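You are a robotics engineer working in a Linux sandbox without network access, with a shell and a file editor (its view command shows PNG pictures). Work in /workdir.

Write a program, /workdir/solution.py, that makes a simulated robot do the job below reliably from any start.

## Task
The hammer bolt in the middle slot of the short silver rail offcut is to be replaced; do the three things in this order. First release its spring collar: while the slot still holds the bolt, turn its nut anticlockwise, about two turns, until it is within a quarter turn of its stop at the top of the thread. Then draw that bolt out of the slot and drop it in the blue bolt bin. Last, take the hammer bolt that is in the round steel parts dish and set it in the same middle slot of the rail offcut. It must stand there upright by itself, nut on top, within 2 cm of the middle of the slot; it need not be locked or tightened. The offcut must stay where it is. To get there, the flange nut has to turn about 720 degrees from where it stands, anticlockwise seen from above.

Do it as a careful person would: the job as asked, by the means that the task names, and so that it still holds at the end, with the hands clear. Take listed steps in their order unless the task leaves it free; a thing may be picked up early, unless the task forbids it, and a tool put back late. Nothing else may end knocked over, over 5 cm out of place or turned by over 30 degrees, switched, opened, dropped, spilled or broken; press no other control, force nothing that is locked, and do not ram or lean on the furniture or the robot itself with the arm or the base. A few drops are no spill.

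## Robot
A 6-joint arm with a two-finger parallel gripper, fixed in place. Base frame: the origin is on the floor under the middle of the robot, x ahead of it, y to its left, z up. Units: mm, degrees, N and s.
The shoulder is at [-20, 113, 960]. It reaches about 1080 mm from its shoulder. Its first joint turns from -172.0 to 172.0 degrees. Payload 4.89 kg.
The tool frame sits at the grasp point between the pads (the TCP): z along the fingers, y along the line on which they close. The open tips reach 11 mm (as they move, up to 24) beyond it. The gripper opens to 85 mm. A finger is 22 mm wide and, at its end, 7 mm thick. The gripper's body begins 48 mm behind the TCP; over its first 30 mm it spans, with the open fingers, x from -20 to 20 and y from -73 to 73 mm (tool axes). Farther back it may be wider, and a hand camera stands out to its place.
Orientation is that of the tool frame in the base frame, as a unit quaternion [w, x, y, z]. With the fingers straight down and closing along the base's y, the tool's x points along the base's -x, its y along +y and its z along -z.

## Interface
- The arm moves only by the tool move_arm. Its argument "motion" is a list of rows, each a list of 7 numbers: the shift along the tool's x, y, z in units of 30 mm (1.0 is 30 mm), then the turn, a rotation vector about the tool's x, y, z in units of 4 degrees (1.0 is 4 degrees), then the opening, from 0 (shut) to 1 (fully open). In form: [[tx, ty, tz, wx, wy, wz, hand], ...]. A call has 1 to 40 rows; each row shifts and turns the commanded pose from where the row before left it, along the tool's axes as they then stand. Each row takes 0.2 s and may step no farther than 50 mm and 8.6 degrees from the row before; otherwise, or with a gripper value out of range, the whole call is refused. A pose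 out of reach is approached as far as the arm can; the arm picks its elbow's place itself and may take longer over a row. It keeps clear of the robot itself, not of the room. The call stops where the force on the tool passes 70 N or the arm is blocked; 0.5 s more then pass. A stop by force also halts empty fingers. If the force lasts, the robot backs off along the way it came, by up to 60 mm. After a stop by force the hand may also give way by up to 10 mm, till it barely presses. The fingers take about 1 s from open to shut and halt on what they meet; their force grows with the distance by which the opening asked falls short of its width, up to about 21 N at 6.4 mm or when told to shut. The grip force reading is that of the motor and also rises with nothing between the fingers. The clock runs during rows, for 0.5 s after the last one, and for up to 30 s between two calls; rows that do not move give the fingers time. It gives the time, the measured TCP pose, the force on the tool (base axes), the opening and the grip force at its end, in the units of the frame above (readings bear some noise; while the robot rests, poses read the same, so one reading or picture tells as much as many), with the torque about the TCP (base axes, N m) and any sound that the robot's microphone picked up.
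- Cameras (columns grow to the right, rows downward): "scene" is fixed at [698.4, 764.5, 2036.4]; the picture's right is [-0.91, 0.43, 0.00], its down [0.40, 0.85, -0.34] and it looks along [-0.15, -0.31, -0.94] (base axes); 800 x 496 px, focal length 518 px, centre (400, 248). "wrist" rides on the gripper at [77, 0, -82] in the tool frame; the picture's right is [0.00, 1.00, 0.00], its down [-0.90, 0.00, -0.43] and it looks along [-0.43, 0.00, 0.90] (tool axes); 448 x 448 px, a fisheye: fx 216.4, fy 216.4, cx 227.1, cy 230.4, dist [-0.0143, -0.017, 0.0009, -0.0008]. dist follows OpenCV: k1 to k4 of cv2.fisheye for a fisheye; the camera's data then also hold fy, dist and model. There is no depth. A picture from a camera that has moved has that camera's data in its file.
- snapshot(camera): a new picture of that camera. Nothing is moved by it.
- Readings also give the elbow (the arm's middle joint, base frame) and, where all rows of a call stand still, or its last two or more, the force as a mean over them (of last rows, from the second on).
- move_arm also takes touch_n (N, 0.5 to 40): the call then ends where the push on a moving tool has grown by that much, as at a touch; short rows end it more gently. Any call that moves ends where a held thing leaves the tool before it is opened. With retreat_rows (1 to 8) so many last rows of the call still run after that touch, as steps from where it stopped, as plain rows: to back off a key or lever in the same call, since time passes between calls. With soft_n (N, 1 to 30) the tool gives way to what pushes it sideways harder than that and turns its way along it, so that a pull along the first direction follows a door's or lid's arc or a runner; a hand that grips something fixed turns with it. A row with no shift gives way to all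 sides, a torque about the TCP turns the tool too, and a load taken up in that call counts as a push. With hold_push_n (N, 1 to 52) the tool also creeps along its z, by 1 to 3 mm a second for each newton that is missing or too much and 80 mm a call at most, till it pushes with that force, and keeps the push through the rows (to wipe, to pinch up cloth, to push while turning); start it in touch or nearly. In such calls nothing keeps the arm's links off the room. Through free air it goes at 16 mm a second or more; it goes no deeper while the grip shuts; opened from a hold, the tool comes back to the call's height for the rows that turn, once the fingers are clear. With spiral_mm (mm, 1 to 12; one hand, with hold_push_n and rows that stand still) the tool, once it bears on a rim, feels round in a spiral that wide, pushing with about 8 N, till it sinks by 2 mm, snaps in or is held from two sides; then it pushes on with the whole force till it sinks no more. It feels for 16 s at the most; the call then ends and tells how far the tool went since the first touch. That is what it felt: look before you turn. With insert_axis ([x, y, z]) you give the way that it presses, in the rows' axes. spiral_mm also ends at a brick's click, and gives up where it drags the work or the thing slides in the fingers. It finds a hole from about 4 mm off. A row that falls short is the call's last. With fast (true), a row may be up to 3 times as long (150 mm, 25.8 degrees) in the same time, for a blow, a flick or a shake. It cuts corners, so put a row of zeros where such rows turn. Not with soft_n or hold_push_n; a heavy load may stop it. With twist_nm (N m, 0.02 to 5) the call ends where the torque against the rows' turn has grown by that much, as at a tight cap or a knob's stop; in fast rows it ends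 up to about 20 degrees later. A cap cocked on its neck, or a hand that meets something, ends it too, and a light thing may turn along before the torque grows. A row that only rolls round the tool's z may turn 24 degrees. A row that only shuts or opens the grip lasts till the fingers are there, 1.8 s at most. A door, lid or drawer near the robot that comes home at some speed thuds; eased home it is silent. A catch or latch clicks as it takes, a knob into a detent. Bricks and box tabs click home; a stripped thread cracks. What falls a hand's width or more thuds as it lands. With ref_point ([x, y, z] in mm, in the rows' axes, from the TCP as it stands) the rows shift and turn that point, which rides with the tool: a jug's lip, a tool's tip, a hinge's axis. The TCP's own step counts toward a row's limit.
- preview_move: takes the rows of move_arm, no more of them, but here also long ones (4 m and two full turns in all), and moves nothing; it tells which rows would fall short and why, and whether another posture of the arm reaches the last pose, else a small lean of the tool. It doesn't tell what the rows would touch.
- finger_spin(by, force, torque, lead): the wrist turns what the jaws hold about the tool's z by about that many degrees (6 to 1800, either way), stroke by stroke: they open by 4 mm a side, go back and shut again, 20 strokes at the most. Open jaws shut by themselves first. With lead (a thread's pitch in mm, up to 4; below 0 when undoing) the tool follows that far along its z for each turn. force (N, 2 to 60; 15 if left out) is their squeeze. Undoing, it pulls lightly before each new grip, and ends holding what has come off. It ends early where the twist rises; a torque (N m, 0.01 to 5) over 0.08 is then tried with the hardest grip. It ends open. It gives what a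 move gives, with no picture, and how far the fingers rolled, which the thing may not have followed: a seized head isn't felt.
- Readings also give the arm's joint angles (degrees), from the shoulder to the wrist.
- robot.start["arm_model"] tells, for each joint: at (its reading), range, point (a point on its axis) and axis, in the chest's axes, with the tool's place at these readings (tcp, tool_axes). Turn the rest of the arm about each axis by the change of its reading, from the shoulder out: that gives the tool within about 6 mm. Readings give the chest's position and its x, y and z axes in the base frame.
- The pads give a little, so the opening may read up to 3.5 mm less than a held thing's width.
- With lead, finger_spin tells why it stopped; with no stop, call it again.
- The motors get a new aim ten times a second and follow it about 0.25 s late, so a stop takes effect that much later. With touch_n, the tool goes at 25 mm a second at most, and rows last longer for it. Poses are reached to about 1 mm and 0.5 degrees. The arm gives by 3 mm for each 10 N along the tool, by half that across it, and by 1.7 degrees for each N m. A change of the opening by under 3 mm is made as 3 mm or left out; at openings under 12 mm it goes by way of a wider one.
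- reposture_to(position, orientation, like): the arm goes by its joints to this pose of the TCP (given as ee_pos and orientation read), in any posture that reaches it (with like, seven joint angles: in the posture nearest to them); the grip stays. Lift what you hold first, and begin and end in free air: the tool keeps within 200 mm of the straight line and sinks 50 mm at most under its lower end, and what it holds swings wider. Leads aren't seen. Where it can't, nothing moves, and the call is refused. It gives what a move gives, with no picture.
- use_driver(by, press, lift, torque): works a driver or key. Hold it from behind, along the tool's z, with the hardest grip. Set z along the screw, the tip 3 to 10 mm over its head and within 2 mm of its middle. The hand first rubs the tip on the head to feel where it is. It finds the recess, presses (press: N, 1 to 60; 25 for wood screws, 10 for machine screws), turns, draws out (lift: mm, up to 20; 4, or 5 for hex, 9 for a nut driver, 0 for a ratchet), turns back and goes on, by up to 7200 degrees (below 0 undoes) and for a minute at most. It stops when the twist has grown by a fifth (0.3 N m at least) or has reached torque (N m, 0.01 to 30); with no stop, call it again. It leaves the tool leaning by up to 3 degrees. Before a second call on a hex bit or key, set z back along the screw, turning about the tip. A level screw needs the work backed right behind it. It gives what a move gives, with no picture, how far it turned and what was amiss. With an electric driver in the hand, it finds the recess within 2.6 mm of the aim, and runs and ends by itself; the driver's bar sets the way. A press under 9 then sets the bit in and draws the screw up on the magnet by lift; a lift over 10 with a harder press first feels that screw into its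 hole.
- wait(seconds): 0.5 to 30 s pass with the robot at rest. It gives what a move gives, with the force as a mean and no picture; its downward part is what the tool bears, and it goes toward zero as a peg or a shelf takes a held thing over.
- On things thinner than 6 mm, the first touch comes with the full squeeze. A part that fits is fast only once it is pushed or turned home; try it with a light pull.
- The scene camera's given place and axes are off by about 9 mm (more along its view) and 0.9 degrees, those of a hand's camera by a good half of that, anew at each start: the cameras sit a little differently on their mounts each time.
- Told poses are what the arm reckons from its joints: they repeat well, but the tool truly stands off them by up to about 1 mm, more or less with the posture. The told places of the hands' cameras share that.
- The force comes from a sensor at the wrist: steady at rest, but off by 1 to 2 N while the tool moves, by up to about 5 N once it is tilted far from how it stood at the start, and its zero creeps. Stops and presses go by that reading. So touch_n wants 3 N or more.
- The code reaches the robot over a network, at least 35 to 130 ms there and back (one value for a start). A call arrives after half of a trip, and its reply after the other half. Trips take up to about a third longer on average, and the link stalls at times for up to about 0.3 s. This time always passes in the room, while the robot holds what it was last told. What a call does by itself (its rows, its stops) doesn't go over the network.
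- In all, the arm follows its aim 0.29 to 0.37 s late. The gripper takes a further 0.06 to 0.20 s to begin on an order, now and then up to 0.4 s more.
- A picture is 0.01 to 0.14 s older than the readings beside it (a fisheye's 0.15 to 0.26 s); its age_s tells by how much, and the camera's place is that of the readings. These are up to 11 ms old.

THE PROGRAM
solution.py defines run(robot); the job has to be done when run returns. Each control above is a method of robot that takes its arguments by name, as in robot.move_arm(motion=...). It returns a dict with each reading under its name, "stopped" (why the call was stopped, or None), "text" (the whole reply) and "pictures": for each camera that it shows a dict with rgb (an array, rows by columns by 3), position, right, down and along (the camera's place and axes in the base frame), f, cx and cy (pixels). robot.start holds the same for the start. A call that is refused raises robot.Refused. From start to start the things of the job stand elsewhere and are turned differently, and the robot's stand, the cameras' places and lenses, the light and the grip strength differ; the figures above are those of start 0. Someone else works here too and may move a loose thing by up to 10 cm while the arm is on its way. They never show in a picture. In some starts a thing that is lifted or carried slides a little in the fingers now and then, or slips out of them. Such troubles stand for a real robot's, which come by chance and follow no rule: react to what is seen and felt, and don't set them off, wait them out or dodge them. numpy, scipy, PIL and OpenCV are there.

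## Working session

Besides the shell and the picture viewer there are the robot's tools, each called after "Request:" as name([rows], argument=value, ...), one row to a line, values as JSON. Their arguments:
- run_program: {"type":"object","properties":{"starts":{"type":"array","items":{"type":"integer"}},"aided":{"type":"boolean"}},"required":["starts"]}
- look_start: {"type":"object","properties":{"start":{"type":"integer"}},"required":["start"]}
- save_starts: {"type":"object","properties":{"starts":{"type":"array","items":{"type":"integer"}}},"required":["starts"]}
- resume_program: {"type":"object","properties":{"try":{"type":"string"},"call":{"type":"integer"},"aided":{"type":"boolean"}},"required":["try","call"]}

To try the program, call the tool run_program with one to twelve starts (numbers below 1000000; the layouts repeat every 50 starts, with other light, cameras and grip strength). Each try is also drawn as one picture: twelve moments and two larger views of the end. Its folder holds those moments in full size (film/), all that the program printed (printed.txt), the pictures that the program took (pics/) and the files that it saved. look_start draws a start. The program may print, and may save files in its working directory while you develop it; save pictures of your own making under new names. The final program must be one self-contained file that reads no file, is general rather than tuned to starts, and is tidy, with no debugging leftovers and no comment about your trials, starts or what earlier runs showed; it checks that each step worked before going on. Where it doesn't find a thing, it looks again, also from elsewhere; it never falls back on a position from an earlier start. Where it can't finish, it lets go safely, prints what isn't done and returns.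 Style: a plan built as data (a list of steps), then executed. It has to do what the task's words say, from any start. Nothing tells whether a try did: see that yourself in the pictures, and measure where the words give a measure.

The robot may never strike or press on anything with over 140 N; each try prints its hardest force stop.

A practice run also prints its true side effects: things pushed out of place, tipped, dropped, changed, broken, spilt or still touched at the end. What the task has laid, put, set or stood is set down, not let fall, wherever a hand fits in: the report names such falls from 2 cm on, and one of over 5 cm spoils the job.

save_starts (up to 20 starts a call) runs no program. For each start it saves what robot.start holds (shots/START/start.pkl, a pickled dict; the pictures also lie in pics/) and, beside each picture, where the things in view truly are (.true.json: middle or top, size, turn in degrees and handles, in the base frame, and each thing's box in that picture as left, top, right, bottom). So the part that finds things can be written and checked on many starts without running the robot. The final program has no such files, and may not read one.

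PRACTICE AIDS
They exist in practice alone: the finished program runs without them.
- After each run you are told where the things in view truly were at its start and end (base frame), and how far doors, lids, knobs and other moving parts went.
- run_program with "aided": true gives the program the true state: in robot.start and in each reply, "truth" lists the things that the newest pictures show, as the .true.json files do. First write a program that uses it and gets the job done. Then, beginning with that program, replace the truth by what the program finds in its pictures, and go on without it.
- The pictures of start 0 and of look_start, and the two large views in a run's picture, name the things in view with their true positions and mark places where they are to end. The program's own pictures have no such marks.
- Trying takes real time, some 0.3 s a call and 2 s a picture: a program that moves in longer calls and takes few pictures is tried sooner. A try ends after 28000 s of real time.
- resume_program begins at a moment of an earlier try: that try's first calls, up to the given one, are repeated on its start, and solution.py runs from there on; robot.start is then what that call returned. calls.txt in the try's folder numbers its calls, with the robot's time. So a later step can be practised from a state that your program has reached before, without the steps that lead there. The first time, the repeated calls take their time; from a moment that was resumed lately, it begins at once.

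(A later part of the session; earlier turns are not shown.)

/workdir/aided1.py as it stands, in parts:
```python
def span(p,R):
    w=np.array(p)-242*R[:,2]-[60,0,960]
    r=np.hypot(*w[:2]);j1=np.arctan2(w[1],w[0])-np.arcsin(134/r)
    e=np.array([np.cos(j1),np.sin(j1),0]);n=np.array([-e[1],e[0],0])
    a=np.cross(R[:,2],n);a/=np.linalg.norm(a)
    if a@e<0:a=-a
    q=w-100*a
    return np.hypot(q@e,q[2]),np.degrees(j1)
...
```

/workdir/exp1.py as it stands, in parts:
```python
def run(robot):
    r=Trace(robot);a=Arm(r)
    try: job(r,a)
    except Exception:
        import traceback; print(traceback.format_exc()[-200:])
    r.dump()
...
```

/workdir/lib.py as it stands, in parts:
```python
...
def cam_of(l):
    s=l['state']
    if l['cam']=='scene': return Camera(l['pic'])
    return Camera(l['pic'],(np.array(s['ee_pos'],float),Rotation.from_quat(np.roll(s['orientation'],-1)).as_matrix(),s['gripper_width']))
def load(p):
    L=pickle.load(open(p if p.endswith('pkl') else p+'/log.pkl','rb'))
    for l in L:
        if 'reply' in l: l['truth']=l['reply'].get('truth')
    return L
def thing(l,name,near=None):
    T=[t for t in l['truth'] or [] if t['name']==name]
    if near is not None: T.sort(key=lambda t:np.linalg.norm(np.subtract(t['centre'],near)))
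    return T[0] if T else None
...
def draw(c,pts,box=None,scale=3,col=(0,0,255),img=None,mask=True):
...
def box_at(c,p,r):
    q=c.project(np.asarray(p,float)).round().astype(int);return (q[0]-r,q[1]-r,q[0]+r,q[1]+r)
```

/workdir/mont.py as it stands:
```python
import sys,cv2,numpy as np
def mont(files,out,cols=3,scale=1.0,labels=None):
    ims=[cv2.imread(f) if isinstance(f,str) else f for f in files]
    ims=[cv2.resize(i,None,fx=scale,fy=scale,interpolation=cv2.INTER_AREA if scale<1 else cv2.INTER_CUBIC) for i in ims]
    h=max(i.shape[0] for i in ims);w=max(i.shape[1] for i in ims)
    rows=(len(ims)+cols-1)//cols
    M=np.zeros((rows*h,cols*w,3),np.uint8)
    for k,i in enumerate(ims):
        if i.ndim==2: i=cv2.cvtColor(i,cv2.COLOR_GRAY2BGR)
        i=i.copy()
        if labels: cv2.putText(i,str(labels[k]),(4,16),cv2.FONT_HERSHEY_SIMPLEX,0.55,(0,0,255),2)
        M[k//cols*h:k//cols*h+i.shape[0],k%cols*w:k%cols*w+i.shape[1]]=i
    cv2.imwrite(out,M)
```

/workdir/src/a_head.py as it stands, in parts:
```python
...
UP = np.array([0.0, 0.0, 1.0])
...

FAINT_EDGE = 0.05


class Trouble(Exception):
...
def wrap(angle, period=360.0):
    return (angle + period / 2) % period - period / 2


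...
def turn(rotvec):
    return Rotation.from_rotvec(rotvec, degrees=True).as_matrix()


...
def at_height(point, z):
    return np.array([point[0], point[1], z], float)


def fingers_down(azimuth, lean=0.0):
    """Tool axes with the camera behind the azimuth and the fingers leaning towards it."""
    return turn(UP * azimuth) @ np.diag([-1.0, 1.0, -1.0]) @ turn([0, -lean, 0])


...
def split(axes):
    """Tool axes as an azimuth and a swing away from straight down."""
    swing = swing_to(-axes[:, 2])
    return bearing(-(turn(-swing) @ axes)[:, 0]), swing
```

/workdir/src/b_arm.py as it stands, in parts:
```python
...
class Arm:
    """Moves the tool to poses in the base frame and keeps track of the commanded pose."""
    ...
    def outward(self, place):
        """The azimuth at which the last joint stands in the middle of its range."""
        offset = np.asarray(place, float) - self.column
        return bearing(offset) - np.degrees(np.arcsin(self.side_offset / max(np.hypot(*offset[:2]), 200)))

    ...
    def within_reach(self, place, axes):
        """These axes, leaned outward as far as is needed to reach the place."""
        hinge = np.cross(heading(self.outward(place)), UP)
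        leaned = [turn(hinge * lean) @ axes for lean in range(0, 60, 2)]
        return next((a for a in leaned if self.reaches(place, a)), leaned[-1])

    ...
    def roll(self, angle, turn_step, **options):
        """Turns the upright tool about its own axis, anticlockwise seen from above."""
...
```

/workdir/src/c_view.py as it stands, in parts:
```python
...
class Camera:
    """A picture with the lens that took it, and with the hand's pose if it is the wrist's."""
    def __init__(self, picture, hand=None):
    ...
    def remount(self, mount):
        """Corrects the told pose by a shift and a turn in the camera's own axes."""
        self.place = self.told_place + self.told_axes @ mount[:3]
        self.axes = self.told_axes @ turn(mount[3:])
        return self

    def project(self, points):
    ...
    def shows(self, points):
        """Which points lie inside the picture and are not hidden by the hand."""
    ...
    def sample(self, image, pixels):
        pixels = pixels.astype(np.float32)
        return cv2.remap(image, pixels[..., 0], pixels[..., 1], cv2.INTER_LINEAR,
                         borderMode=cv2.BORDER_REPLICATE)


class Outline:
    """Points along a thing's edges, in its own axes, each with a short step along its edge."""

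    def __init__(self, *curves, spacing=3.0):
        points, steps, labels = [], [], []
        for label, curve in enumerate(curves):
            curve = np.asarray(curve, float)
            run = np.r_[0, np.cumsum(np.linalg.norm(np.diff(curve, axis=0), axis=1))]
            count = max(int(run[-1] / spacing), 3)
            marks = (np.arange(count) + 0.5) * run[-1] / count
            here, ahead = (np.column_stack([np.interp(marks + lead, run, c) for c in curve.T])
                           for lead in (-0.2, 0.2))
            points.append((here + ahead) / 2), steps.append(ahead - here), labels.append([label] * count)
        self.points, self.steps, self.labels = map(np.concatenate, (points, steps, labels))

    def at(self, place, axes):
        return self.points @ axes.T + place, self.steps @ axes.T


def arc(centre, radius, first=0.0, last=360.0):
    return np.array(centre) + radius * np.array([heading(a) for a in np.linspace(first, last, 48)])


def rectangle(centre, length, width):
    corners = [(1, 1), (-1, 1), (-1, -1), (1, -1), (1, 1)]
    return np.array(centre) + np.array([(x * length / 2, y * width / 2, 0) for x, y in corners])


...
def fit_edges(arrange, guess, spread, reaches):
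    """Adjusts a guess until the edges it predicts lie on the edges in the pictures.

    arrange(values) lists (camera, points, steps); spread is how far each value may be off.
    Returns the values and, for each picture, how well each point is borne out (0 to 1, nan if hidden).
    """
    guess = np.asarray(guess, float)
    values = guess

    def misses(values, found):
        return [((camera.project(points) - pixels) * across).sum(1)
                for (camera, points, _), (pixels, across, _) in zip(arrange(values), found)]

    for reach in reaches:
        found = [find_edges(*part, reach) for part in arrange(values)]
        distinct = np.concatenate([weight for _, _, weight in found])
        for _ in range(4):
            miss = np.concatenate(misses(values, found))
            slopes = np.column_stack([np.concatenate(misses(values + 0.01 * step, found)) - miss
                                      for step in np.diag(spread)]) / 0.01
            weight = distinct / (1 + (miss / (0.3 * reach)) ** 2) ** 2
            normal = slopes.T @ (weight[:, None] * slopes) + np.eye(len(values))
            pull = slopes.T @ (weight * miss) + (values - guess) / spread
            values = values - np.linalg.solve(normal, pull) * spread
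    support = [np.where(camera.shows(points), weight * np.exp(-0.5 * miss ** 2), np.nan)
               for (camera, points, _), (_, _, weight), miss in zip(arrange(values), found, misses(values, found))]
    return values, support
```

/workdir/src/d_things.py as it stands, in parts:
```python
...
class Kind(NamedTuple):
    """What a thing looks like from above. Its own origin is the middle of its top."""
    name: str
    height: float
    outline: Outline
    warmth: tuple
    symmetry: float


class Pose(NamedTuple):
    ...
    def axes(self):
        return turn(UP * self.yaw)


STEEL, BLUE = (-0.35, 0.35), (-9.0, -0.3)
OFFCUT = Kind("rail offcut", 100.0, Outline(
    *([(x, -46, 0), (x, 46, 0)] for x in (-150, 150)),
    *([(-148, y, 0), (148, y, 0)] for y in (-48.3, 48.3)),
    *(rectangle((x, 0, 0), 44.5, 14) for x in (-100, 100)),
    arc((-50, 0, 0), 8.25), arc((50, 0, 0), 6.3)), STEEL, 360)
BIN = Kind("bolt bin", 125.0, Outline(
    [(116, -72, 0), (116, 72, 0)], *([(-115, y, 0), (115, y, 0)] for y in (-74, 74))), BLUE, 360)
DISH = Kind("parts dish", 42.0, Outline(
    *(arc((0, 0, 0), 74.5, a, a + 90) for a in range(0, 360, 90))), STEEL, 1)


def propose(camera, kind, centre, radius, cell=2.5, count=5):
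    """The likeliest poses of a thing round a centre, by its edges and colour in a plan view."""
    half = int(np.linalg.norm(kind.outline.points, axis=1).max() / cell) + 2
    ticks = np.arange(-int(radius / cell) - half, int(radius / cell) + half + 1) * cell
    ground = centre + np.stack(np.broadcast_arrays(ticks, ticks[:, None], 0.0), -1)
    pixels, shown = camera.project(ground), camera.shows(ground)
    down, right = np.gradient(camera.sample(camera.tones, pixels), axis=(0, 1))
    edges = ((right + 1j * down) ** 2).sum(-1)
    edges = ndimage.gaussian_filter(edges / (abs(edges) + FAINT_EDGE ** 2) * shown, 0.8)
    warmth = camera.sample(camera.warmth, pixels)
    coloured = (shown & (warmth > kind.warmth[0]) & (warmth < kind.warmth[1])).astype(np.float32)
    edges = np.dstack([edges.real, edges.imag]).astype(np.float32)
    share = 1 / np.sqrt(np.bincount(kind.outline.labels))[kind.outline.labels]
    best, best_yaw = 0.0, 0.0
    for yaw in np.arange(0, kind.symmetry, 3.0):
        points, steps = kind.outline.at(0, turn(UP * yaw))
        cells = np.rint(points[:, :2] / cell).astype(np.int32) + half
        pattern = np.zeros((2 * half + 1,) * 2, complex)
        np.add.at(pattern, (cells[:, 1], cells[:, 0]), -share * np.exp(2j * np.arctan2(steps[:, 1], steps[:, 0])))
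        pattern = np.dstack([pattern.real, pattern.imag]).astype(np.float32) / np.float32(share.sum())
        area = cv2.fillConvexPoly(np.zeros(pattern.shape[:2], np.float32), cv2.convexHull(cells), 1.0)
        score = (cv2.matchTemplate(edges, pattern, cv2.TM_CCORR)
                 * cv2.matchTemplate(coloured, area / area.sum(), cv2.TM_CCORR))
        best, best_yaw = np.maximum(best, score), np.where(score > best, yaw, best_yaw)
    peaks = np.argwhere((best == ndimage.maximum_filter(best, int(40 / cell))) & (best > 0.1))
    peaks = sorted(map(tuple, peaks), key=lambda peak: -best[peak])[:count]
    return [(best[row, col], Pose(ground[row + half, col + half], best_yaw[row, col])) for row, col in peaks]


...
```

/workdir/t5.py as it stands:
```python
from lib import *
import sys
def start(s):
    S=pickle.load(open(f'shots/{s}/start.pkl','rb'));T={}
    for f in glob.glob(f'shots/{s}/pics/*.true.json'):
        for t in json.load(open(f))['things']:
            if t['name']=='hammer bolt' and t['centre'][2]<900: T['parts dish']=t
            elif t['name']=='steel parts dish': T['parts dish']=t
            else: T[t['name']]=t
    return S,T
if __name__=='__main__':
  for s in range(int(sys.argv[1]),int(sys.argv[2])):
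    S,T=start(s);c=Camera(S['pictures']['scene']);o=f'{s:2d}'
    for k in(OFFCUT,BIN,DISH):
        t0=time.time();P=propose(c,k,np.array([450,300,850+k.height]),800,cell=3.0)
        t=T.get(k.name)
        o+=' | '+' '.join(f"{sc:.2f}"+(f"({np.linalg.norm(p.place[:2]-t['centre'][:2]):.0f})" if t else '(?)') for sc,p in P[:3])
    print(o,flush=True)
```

View /workdir/v/m.png

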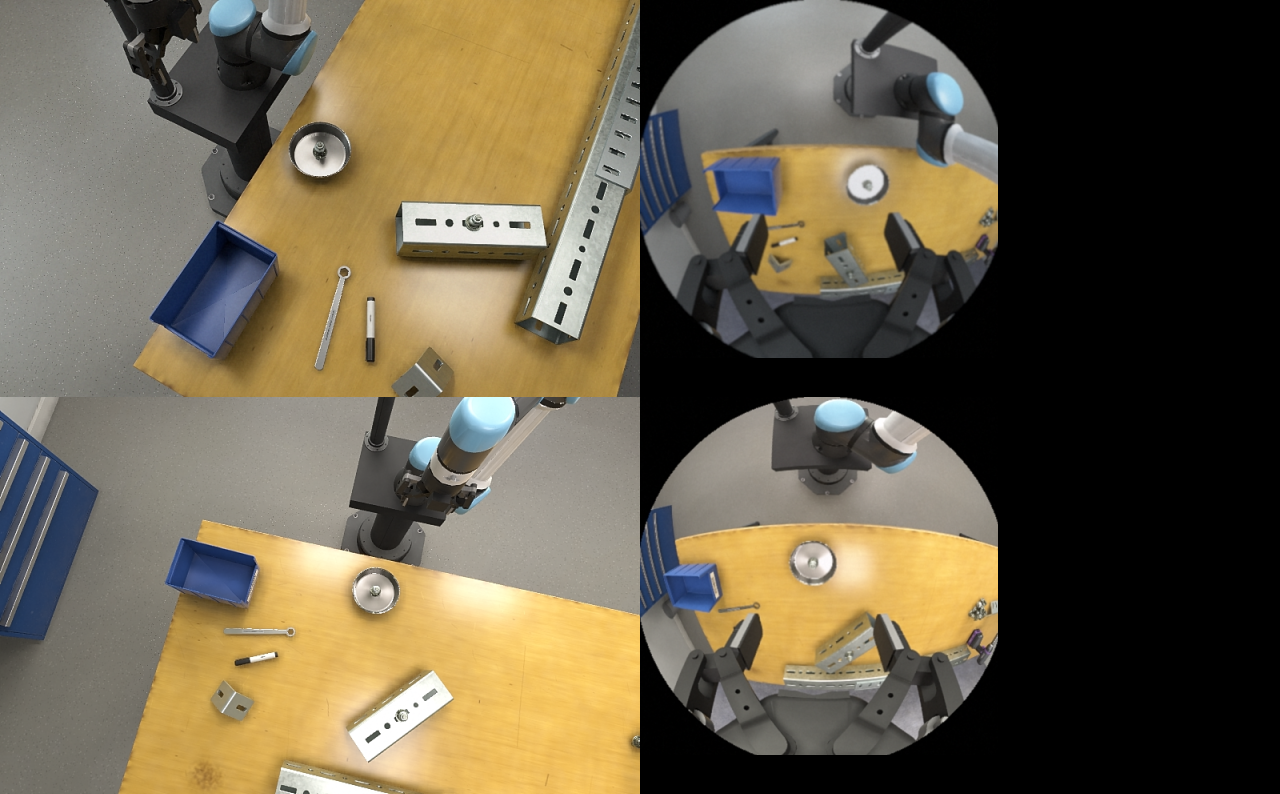

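```bash
cd /workdir && python - <<'EOF'
from t5 import *
print([start(s)[1]['bolt bin']['centre'] for s in (25,29)])
s=open('src/d_things.py').read()
i=s.index('def propose');
s=s[:i]+'''def propose(camera, kind, centre, radius, cell=3.0, count=4):
    """The likeliest poses of a thing round a centre, by its edges and colour in a plan view."""
    half = int(np.linalg.norm(kind.outline.points, axis=1).max() / cell) + 2
    ticks = np.arange(-int(radius / cell) - half, int(radius / cell) + half + 1) * cell
    ground = centre + np.stack(np.broadcast_arrays(ticks, ticks[:, None], 0.0), -1)
    pixels, shown = camera.project(ground), camera.shows(ground)
    down, right = np.gradient(camera.sample(camera.tones, pixels), axis=(0, 1))
    edges = ((right + 1j * down) ** 2).sum(-1)
    edges = ndimage.gaussian_filter(edges / (abs(edges) + FAINT_EDGE ** 2) * shown, 0.8)
    edges = np.dstack([edges.real, edges.imag]).astype(np.float32)
    warmth = camera.sample(camera.warmth, pixels)
    coloured = (shown & (warmth > kind.warmth[0]) & (warmth < kind.warmth[1])).astype(np.float32)
    share = 1 / np.sqrt(np.bincount(kind.outline.labels))[kind.outline.labels]
    best, best_yaw = 0.0, 0.0
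    for yaw in np.arange(0, kind.period, 4.0):
        points, steps = kind.outline.at(0, turn(UP * yaw))
        cells = np.rint(points[:, :2] / cell).astype(np.int32) + half
        pattern = np.zeros((2 * half + 1,) * 2, complex)
        np.add.at(pattern, (cells[:, 1], cells[:, 0]), -share * np.exp(2j * np.arctan2(steps[:, 1], steps[:, 0])))
        pattern = (np.dstack([pattern.real, pattern.imag]) / share.sum()).astype(np.float32)
        area = cv2.fillConvexPoly(np.zeros(pattern.shape[:2], np.float32), cv2.convexHull(cells), 1.0)
        score = (cv2.matchTemplate(edges, pattern, cv2.TM_CCORR)
                 * cv2.matchTemplate(coloured, area / area.sum(), cv2.TM_CCORR))
        best, best_yaw = np.maximum(best, score), np.where(score > best, yaw, best_yaw)
    peaks = np.argwhere((best == ndimage.maximum_filter(best, int(40 / cell))) & (best > 0.1))
    peaks = sorted(map(tuple, peaks), key=lambda peak: -best[peak])[:count]
    return [Pose(ground[row + half, col + half], best_yaw[row, col]) for row, col in peaks]


def refine(camera, kind, pose, height_spread):
    """Fits a thing's outline. Returns how well the picture bears it out (0 to 1) and its pose."""
    def posed(values):
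        return Pose(pose.place + values[:3], pose.yaw + values[3])

    def arrange(values):
        fitted = posed(values)
        return [(camera, *kind.outline.at(fitted.place, fitted.axes))]

    values, (support,) = fit_edges(arrange, np.zeros(4), [10, 10, height_spread, 4], (9, 6, 4, 3, 2, 2))
    fitted, labels = posed(values), kind.outline.labels
    edges = np.bincount(labels, np.nan_to_num(support, nan=UNSEEN_SUPPORT)) / np.bincount(labels)
    inside = fitted.place + np.outer([0.3, 0.6, 0.85], kind.outline.points @ fitted.axes.T).reshape(-1, 3)
    warmth = camera.sample(camera.warmth, camera.project(inside[None]))[0][camera.shows(inside)]
    coloured = np.sum((warmth > kind.warmth[0]) & (warmth < kind.warmth[1])) / max(len(warmth), 1)
    return np.exp(np.log(edges + 0.01).mean()) * min(coloured / 0.8, 1.0), fitted


def sightings(camera, kind, centre, radius, height_spread):
    """Where a picture may show the thing, the best match first."""
    found = [refine(camera, kind, Pose(pose.place, pose.yaw + turned), height_spread)
             for pose in propose(camera, kind, centre, radius) for turned in kind.lookalikes]
    return sorted(found, key=lambda sighting: -sighting[0])
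'''
s=s.replace("    symmetry: float\n","    period: float\n    lookalikes: tuple = (0,)\n").replace("STEEL, 360)","STEEL, 180, (0, 180))")
open('src/d_things.py','w').write(s)
s=open('src/a_head.py').read()
s=s.replace("FAINT_EDGE = 0.05\n","FAINT_EDGE = 0.05\nUNSEEN_SUPPORT = 0.4\n")
open('src/a_head.py','w').write(s)
EOF
cat > t6.py <<'EOF'
from t5 import *
cv2.setNumThreads(1)
res={k.name:[] for k in(OFFCUT,BIN,DISH)}
for s in range(int(sys.argv[1]),int(sys.argv[2])):
    S,T=start(s);c=Camera(S['pictures']['scene'])
    for k in(OFFCUT,BIN,DISH):
        t0=time.time();R=sightings(c,k,np.array([60,0,850+k.height]),1120,12);dt=time.time()-t0
        t=T.get(k.name);ref=t['centre'] if t else R[0][1].place
        ok=[q for q,p in R if np.linalg.norm((p.place-ref)[:2])<40];no=[q for q,p in R if np.linalg.norm((p.place-ref)[:2])>=40]
        res[k.name].append(f"{s}:{max(ok+[0]):.2f}/{max(no+[0]):.2f}")
    
for k,v in res.items(): print(k,*v)
print(dt)
EOF
time (python t6.py 0 20 > a.txt & python t6.py 20 40 > b.txt; wait; ) ; cat a.txt b.txt
```

```text
[[368.0, -576.0, 912.0], [559.0, -570.0, 912.0]]
rail offcut 0:0.82/0.52 1:0.82/0.64 2:0.75/0.62 3:0.88/0.31 4:0.95/0.62 5:0.84/0.62 6:0.82/0.53 7:0.95/0.47 8:0.87/0.56 9:0.82/0.48 10:0.70/0.49 11:0.89/0.70 12:0.91/0.39 13:0.95/0.27 14:0.86/0.35 15:0.94/0.44 16:0.91/0.34 17:0.97/0.63 18:0.85/0.59 19:0.87/0.63
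bolt bin 0:0.97/0.48 1:0.97/0.42 2:0.95/0.44 3:0.88/0.42 4:0.99/0.36 5:0.95/0.40 6:0.96/0.48 7:0.95/0.53 8:0.97/0.40 9:0.98/0.49 10:0.97/0.39 11:0.93/0.39 12:0.97/0.37 13:0.97/0.31 14:0.98/0.52 15:0.96/0.35 16:0.95/0.53 17:0.98/0.40 18:0.89/0.32 19:0.97/0.37
parts dish 0:0.85/0.47 1:0.90/0.46 2:0.88/0.56 3:0.92/0.47 4:0.85/0.40 5:0.88/0.53 6:0.90/0.59 7:0.90/0.53 8:0.79/0.54 9:0.83/0.45 10:0.88/0.46 11:0.87/0.63 12:0.90/0.40 13:0.94/0.37 14:0.81/0.56 15:0.91/0.42 16:0.88/0.49 17:0.92/0.41 18:0.86/0.58 19:0.81/0.54
0.46083712577819824
rail offcut 20:0.73/0.65 21:0.88/0.49 22:0.88/0.58 23:0.91/0.64 24:0.79/0.54 25:0.85/0.67 26:0.84/0.32 27:0.95/0.50 28:0.87/0.32 29:0.95/0.22 30:0.88/0.23 31:0.97/0.63 32:0.84/0.31 33:0.94/0.65 34:0.88/0.54 35:0.79/0.59 36:0.95/0.24 37:0.90/0.63 38:0.79/0.69 39:0.82/0.61
bolt bin 20:0.91/0.35 21:0.94/0.36 22:0.96/0.40 23:0.96/0.51 24:0.96/0.36 25:0.96/0.46 26:0.94/0.32 27:0.98/0.39 28:0.98/0.34 29:0.94/0.63 30:0.95/0.53 31:0.93/0.36 32:0.99/0.49 33:0.97/0.35 34:0.91/0.37 35:0.98/0.38 36:0.99/0.43 37:0.98/0.43 38:0.89/0.33 39:0.93/0.47
parts dish 20:0.87/0.64 21:0.88/0.35 22:0.87/0.64 23:0.85/0.42 24:0.79/0.51 25:0.89/0.41 26:0.85/0.40 27:0.90/0.56 28:0.93/0.57 29:0.84/0.49 30:0.87/0.42 31:0.93/0.54 32:0.84/0.48 33:0.84/0.44 34:0.87/0.38 35:0.85/0.59 36:0.92/0.35 37:0.94/0.48 38:0.86/0.65 39:0.86/0.47
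0.6046779155731201
real	5m7.296s
user	10m2.644s
sys	0m2.759s
```

```bash
cd /workdir && python - <<'EOF'
s=open('src/d_things.py').read()
s=s.replace("    *([(x, -46, 0), (x, 46, 0)] for x in (-150, 150)),\n","    *([(x, 0, 0), (x, y, 0)] for x in (-150, 150) for y in (-46, 46)),\n")
s=s.replace('''    pixels, shown = camera.project(ground), camera.shows(ground)
    down, right = np.gradient(camera.sample(camera.tones, pixels), axis=(0, 1))
''','''    pixels, shown = camera.project(ground), camera.shows(ground)
    warmth = camera.sample(camera.warmth, pixels)
    coloured = (shown & (warmth > kind.warmth[0]) & (warmth < kind.warmth[1])).astype(np.float32)
    likely = cv2.blur(coloured, (half, half))[half:-half, half:-half] > 0.3
    if not likely.any():
        return []
    window = tuple(slice(span.min(), span.max() + 2 * half + 1) for span in np.nonzero(likely))
    ground, pixels, shown, coloured = (layer[window] for layer in (ground, pixels, shown, coloured))
    down, right = np.gradient(camera.sample(camera.tones, pixels), axis=(0, 1))
''')
s=s.replace('''    edges = np.dstack([edges.real, edges.imag]).astype(np.float32)
    warmth = camera.sample(camera.warmth, pixels)
    coloured = (shown & (warmth > kind.warmth[0]) & (warmth < kind.warmth[1])).astype(np.float32)
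''','''    edges = np.dstack([edges.real, edges.imag]).astype(np.float32)
''')
open('src/d_things.py','w').write(s)
EOF
cat > t7.py <<'EOF'
from lib import *
import sys
cv2.setNumThreads(1)
M=pickle.load(open('mounts007.pkl','rb'))
res={}
for s in range(int(sys.argv[1]),int(sys.argv[2])):
    L=load(f'runs/007_start{s}')
    for l in L:
        for tags,k,name in((('rail_high','rail_cal','new over','new pre','nut_pre'),OFFCUT,'rail offcut'),(('old over bin','bin_after2'),BIN,'bolt bin'),(('dish_high','dish_cal'),DISH,'hammer bolt')):
            if l['tag'] in tags and l['cam']=='wrist':
                c=cam_of(l);t=thing(l,name,l['state']['ee_pos'])
                if not t: continue
                cal=l['tag'] not in('rail_high','rail_cal')
                if cal: c.remount(M[s][:6])
                R=sightings(c,k,at_height(t['centre'],850+k.height),150,2 if cal else 12)
                ok=[q for q,p in R if np.linalg.norm((p.place-t['centre'])[:2])<20];no=[q for q,p in R if np.linalg.norm((p.place-t['centre'])[:2])>=20]
                res.setdefault(l['tag'],[]).append(f"{s}:{max(ok+[0])*100:.0f}/{max(no+[0])*100:.0f}")
for k,v in res.items(): print(k,*v)
EOF
time (python t7.py 0 6 > a.txt & python t7.py 6 12 > b.txt; wait; ) ; cat a.txt b.txt
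```

```text
rail_high 0:86/21 1:88/30 2:50/32 3:74/22 4:93/23 5:72/27
rail_cal 0:84/0 0:64/0 0:62/29 1:72/30 1:77/28 1:66/0 2:72/30 2:52/29 2:63/31 3:47/22 3:75/36 3:82/36 4:67/0 4:88/20 4:78/32 5:73/23 5:65/32 5:64/23
nut_pre 0:59/36 1:59/36 2:54/0 3:72/36 4:44/32 5:55/35
old over bin 0:88/40 1:74/62 2:70/59 3:87/74 4:0/0 5:0/0
bin_after2 0:89/40 1:76/64 2:73/64 3:90/75 4:0/0 5:79/45
dish_high 0:89/13 1:89/18 2:75/11 3:85/16 4:0/0 5:81/8
dish_cal 0:62/0 0:68/22 0:73/0 0:74/0 1:72/0 1:69/17 1:73/0 1:76/21 2:70/0 2:67/13 2:71/0 2:73/0 3:69/0 3:58/20 3:71/0 3:72/0 4:0/0 4:0/0 4:0/0 4:0/0 5:67/0 5:67/0 5:69/0 5:67/30
new over 0:63/34 1:68/40 2:65/38 3:71/38 4:88/32 5:49/35
new pre 0:59/38 1:65/0 2:61/46 3:65/0 4:80/38 5:54/37
rail_high 6:91/29 7:93/21 8:87/21 9:85/23 10:83/56 11:91/13
rail_cal 6:62/0 6:81/23 6:79/28 7:42/28 7:75/24 7:76/38 8:67/0 8:40/0 8:76/22 9:69/0 9:85/23 9:70/28 10:63/18 10:67/25 10:90/0 11:62/25 11:73/25 11:80/33
nut_pre 6:73/33 7:58/36 8:60/38 9:56/28 10:74/35 11:54/25
old over bin 6:86/65 7:0/0 8:85/60 9:71/62 10:84/66 11:0/0
bin_after2 6:89/78 7:0/0 8:88/67 9:80/61 10:86/67 11:0/0
dish_high 6:92/17 7:0/27 8:89/14 9:90/17 10:86/24
dish_cal 6:65/0 6:59/15 6:74/0 6:76/0 7:0/0 7:0/0 7:0/0 7:0/0 8:69/0 8:71/15 8:73/0 8:76/0 9:72/0 9:72/21 9:72/0 9:74/0 10:71/0 10:73/30 10:73/0 10:72/34
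new over 6:74/37 7:58/24 8:78/32 9:68/41 10:69/35
new pre 6:70/40 7:58/0 8:58/31 9:69/43 10:68/39
real	0m42.369s
user	1m19.214s
sys	0m0.574s
```

```bash
cd /workdir && cat > t8.py <<'EOF'
from lib import *
ims=[]
M=pickle.load(open('mounts007.pkl','rb'))
for s,i in((2,0),(3,1),(7,1),(8,2),(4,4),(5,23)):
    l=load(f'runs/007_start{s}')[i];c=cam_of(l);t=thing(l,'rail offcut')
    if i>3:c.remount(M[s][:6])
    R=sightings(c,OFFCUT,at_height(t['centre'],950),150,12 if i<4 else 2);q,p=R[0]
    print(s,l['tag'],round(q,2),(p.place-at_height(t['centre'],950)).round(1),wrap(p.yaw-t['yaw']).round(1))
    ims.append(draw(c,OFFCUT.outline.at(p.place,p.axes)[0],(40,20,410,390),1.65))
mont(ims,'v/m.png',3)
EOF
python t8.py
```

```text
2 rail_high 0.5 [ 4.1  2.  -6.5] 0.1
3 rail_cal 0.47 [ 0.  -1.6 -8.3] -179.5
7 rail_cal 0.42 [ 0.9  7.1 -2.5] 179.3
8 rail_cal 0.4 [ 7.3 -0.3 -4.5] -0.6
4 nut_pre 0.44 [ 3.6  0.3 -6.2] -179.7
5 new over 0.49 [-1.9 -1.  -8.6] 0.5
```

View /workdir/v/m.png

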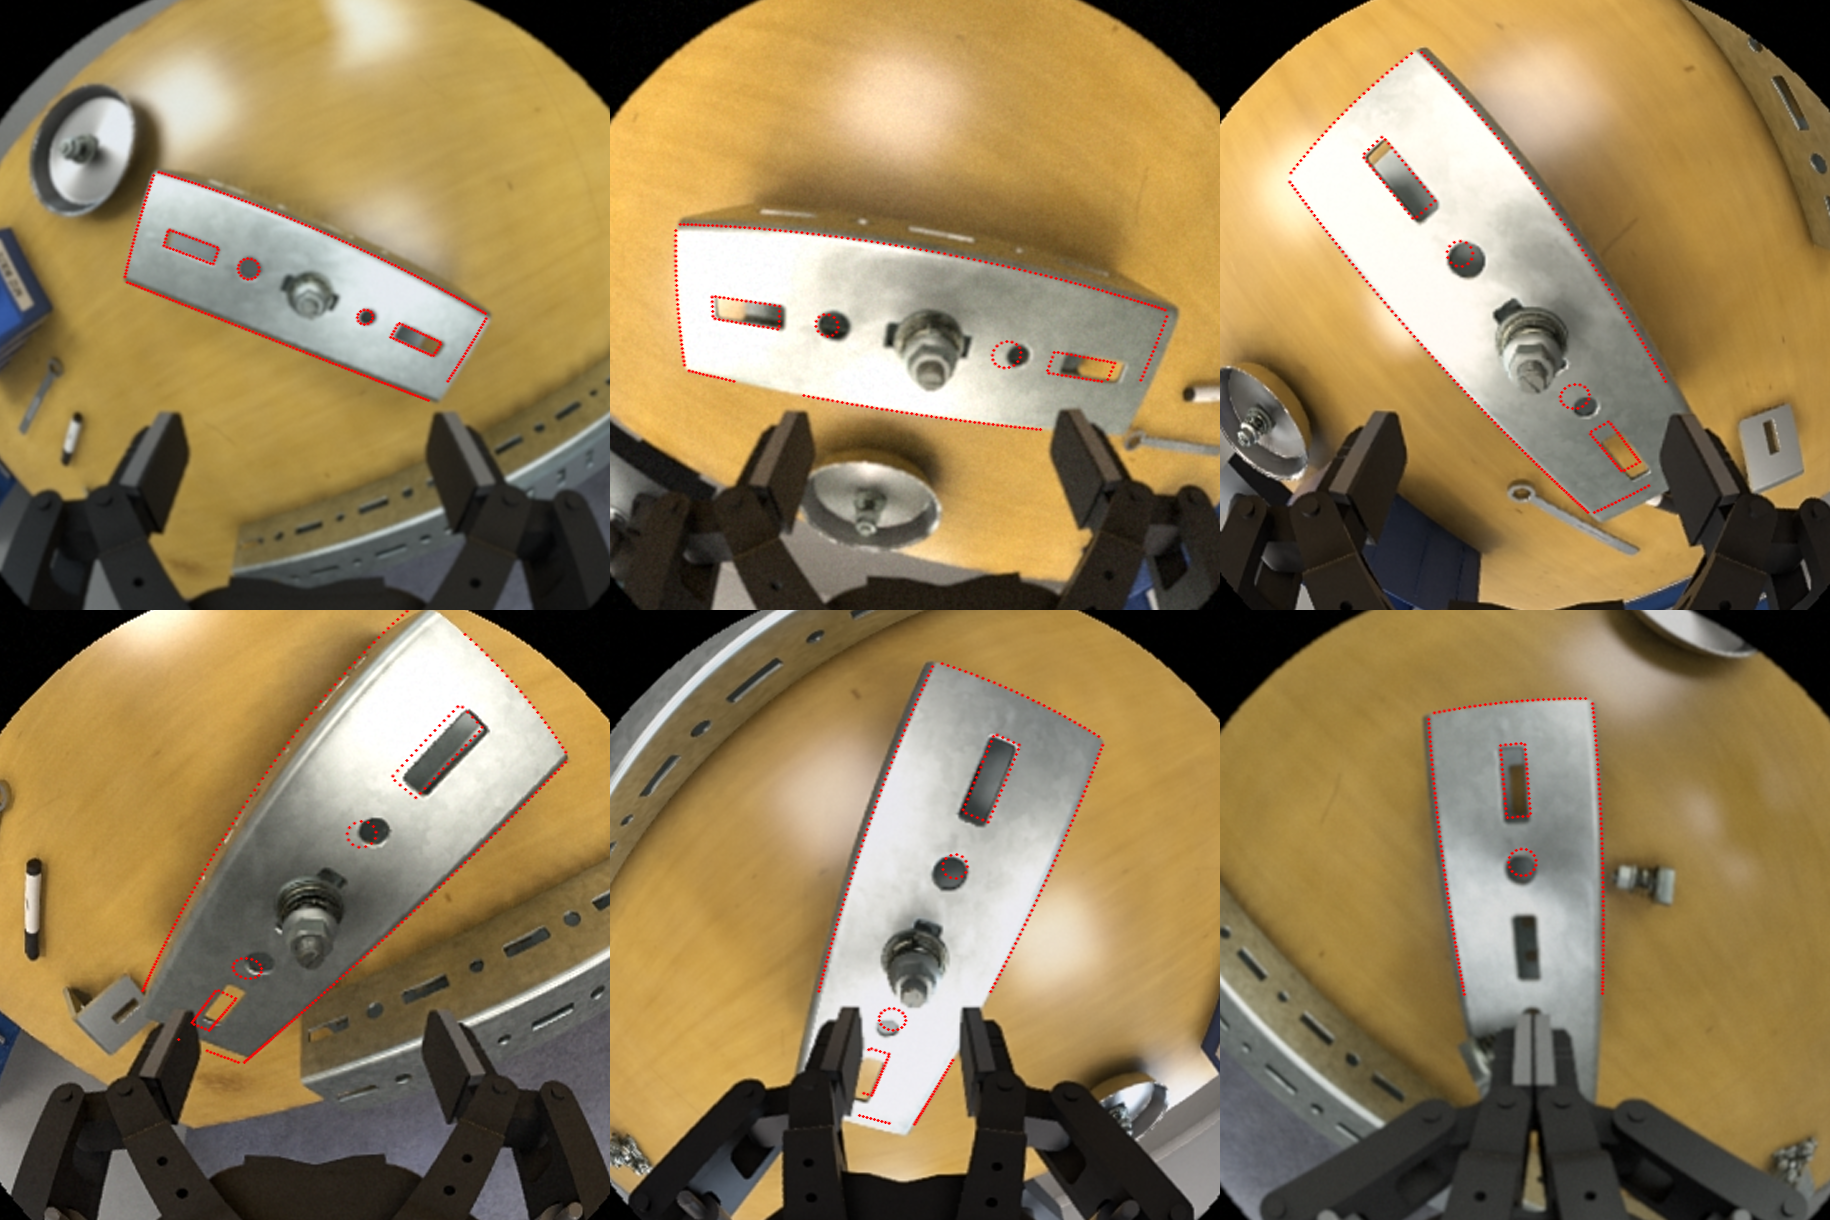

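```bash
cd /workdir && python - <<'EOF'
s=open('src/c_view.py').read()
s=s.replace("def __init__(self, *curves, spacing=3.0):","def __init__(self, *curves):")
s=s.replace('''        for label, curve in enumerate(curves):
''','''        for label, (count, curve) in enumerate(curves):
''')
s=s.replace("            count = max(int(run[-1] / spacing), 3)\n","")
s=s.replace('''    """Points along a thing's edges, in its own axes, each with a short step along its edge."""''','''    """Points along a thing's edges (count, corners), each with a short step along its edge."""''')
s=s.replace("weight = distinct / (1 + (miss / (0.3 * reach)) ** 2) ** 2","weight = 0.3 * distinct / (1 + (miss / (0.35 * reach)) ** 2)")
open('src/c_view.py','w').write(s)
s=open('src/d_things.py').read()
i=s.index('OFFCUT = ');j=s.index('def propose')
s=s[:i]+'''OFFCUT = Kind("rail offcut", 100.0, Outline(
    *((12, [(x, 0, 0), (x, y, 0)]) for x in (-150, 150) for y in (-46, 46)),
    *((24, [(-148, y, 0), (148, y, 0)]) for y in (-48.3, 48.3)),
    *((40, rectangle((x, 0, 0), 44.5, 14)) for x in (-100, 100)),
    (24, arc((-50, 0, 0), 8.25)), (24, arc((50, 0, 0), 6.3))), STEEL, 180, (0, 180))
BIN = Kind("bolt bin", 125.0, Outline(
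    (40, [(116, -72, 0), (116, 72, 0)]), *((50, [(-115, y, 0), (115, y, 0)]) for y in (-74, 74))), BLUE, 360)
DISH = Kind("parts dish", 42.0, Outline(
    *((30, arc((0, 0, 0), 74.5, a, a + 90)) for a in range(0, 360, 90))), STEEL, 1)


'''+s[j:]
s=s.replace("    share = 1 / np.sqrt(np.bincount(kind.outline.labels))[kind.outline.labels]\n","")
s=s.replace("-share * np.exp","-np.exp").replace("/ share.sum())","/ len(cells))")
i=s.index('def sightings')
s=s[:i]+'''def sightings(camera, kind, centre, radius, height_spread):
    """Where a picture may show the thing, the best match first."""
    found = []
    for pose in propose(camera, kind, centre, radius):
        ray = (pose.place - camera.place) / (pose.place - camera.place)[2]
        for rise in (-height_spread, 0, height_spread):
            found += [refine(camera, kind, Pose(pose.place + rise * ray, pose.yaw + turned), height_spread)
                      for turned in kind.lookalikes]
    return sorted(found, key=lambda sighting: -sighting[0])
'''
open('src/d_things.py','w').write(s)
EOF
sed -i 's/2 if cal else 12/1 if cal else 9/' t7.py
time (python t7.py 0 6 > a.txt & python t7.py 6 12 > b.txt; wait; ) ; cat a.txt b.txt | grep -v dish_cal
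```

```text
rail_high 0:87/30 1:90/33 2:78/30 3:82/24 4:94/24 5:77/26
rail_cal 0:86/0 0:69/0 0:64/36 1:78/0 1:77/31 1:67/33 2:78/37 2:63/31 2:63/33 3:64/0 3:77/28 3:83/22 4:68/0 4:88/23 4:79/0 5:76/0 5:69/0 5:68/33
nut_pre 0:63/34 1:61/36 2:58/29 3:73/20 4:67/32 5:59/35
old over bin 0:89/38 1:73/55 2:65/54 3:87/74 4:0/0 5:0/0
bin_after2 0:90/42 1:78/59 2:72/62 3:90/75 4:0/0 5:79/45
dish_high 0:89/14 1:89/17 2:78/11 3:85/17 4:0/0 5:81/8
new over 0:63/35 1:70/38 2:65/37 3:72/37 4:89/29 5:57/30
new pre 0:61/38 1:65/0 2:63/0 3:66/0 4:81/37 5:56/0
rail_high 6:91/29 7:93/28 8:87/22 9:86/27 10:84/55 11:92/25
rail_cal 6:73/0 6:82/32 6:84/0 7:70/33 7:77/22 7:79/37 8:67/0 8:74/0 8:76/25 9:71/0 9:86/13 9:73/27 10:65/25 10:70/28 10:91/38 11:65/32 11:76/25 11:83/35
nut_pre 6:73/36 7:64/22 8:64/0 9:56/28 10:74/34 11:58/0
old over bin 6:79/66 7:0/0 8:85/60 9:71/62 10:84/65 11:0/0
bin_after2 6:87/77 7:0/0 8:88/60 9:73/68 10:85/68 11:0/0
dish_high 6:91/18 7:0/32 8:90/16 9:91/18 10:86/24
new over 6:76/38 7:61/17 8:83/33 9:70/41 10:70/35
new pre 6:69/40 7:58/0 8:61/0 9:69/20 10:69/0
real	1m3.706s
user	2m1.640s
sys	0m0.417s
```

```bash
cd /workdir && cat > t9.py <<'EOF'
from lib import *
ims=[]
M=pickle.load(open('mounts007.pkl','rb'))
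for s in (6,10,9):
    L=load(f'runs/007_start{s}')
    for i in (15,16,18,19,4):
        l=L[i];c=cam_of(l).remount(M[s][:6]);t=thing(l,'hammer bolt',l['state']['ee_pos']);p=at_height(t['centre'],t['foot_top_z'][0])+np.r_[M[s][6:8],0]
        ims.append(draw(c,None,box_at(c,p+UP*24,50),3.6))
mont(ims,'v/m.png',5)
EOF
python t9.py
```

```text
(no output)
```

View /workdir/v/m.png

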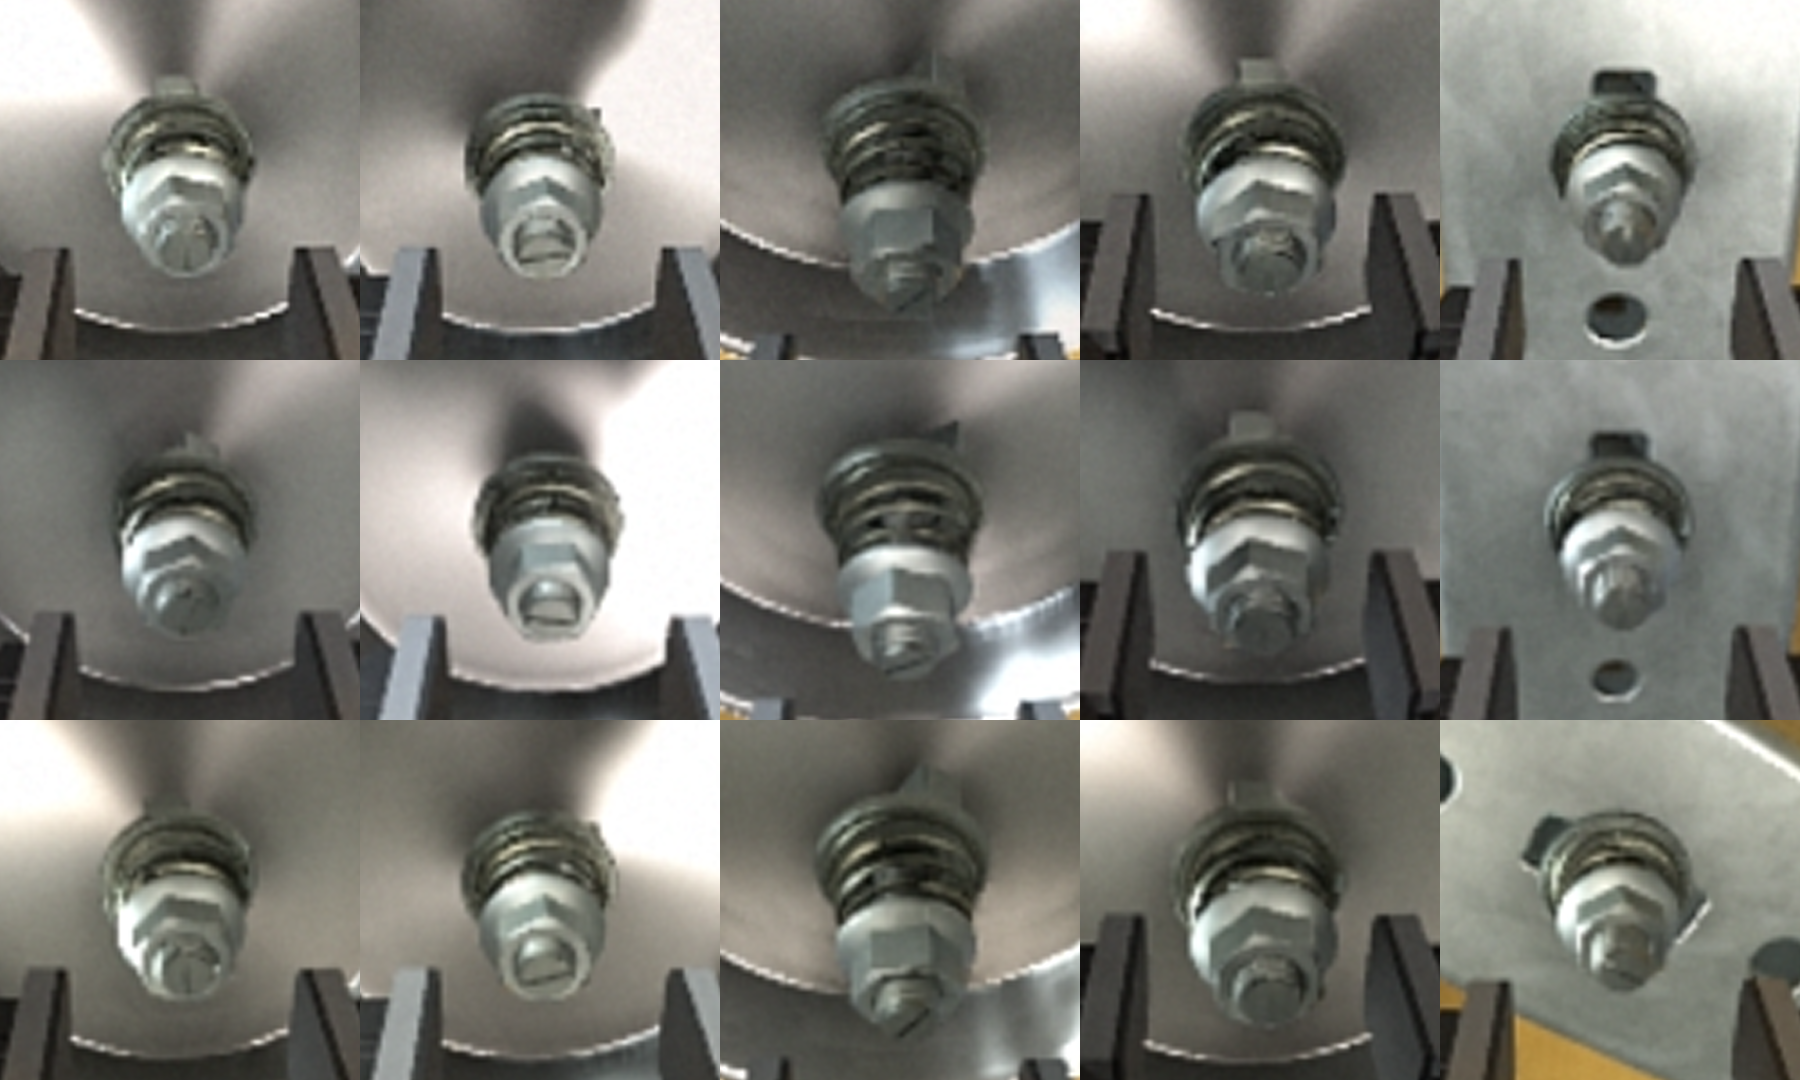

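```bash
cd /workdir && cat > t10.py <<'EOF'
from t5 import *
class R: pass
S,T=start(0);r=R();r.start=S;a=Arm(r)
for z in(940,985,1030,1050,1100,1150,1250):
    o=[]
    for d in(800,850,880,900,935,970,1011,1060,1110):
        p=a.column*[1,1,0]+[d,0,z];ax=a.within_reach(p,fingers_down(a.outward(p)));o.append(f'{d}:{np.linalg.norm(split(ax)[1]):.0f}')
    print(z,*o)
print(S['arm_model']['range'],S['arm_model']['at'])
D=[]
for s in range(40):
    S,T=start(s);c=Camera(S['pictures']['scene']);d=sightings(c,DISH,np.array([60,0,892]),1100,12)[0][1].place
    D.append((s,*[int(np.hypot(*(np.array(p[:2])-[60,0]))) for p in(S['ee_pos'],d,T['rail offcut']['centre'],T['bolt bin']['centre'])],int(np.hypot(*(d[:2]-T['rail offcut']['centre'][:2]))),int(np.hypot(*(d[:2]-T['bolt bin']['centre'][:2]))),int(S['ee_pos'][2]),int(np.linalg.norm(split(Rotation.from_quat(np.roll(S['orientation'],-1)).as_matrix())[1])),*np.round(S['joint angles'])[[0,-1]]))
D=np.array(D);print(D.min(0),D.max(0),sep='\n')
EOF
python t10.py
```

```text
940 800:0 850:0 880:0 900:4 935:12 970:20 1011:30 1060:48 1110:58
985 800:0 850:0 880:2 900:6 935:14 970:22 1011:34 1060:52 1110:58
1030 800:0 850:0 880:6 900:10 935:18 970:26 1011:36 1060:54 1110:58
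1050 800:0 850:2 880:8 900:12 935:20 970:28 1011:38 1060:56 1110:58
1100 800:0 850:6 880:12 900:16 935:24 970:32 1011:42 1060:58 1110:58
1150 800:2 850:12 880:18 900:22 935:28 970:36 1011:48 1060:58 1110:58
1250 800:14 850:24 880:30 900:34 935:40 970:48 1011:58 1060:58 1110:58
[[-170.0, 170.0], [-95.0, 112.0], [0.0, 0.0], [2.0, 164.0], [-66.0, 273.0], [-170.0, 170.0], [-175.0, 175.0]] [35.22, -14.2, 0.0, 71.69, 57.48, 90.0, 35.28]
[   0.  328.  376.  519.  422.  191.  184. 1224.    0.  -87.  -87.]
[  39.  510.  617.  935. 1010.  403.  506. 1353.    0.   85.   85.]
```

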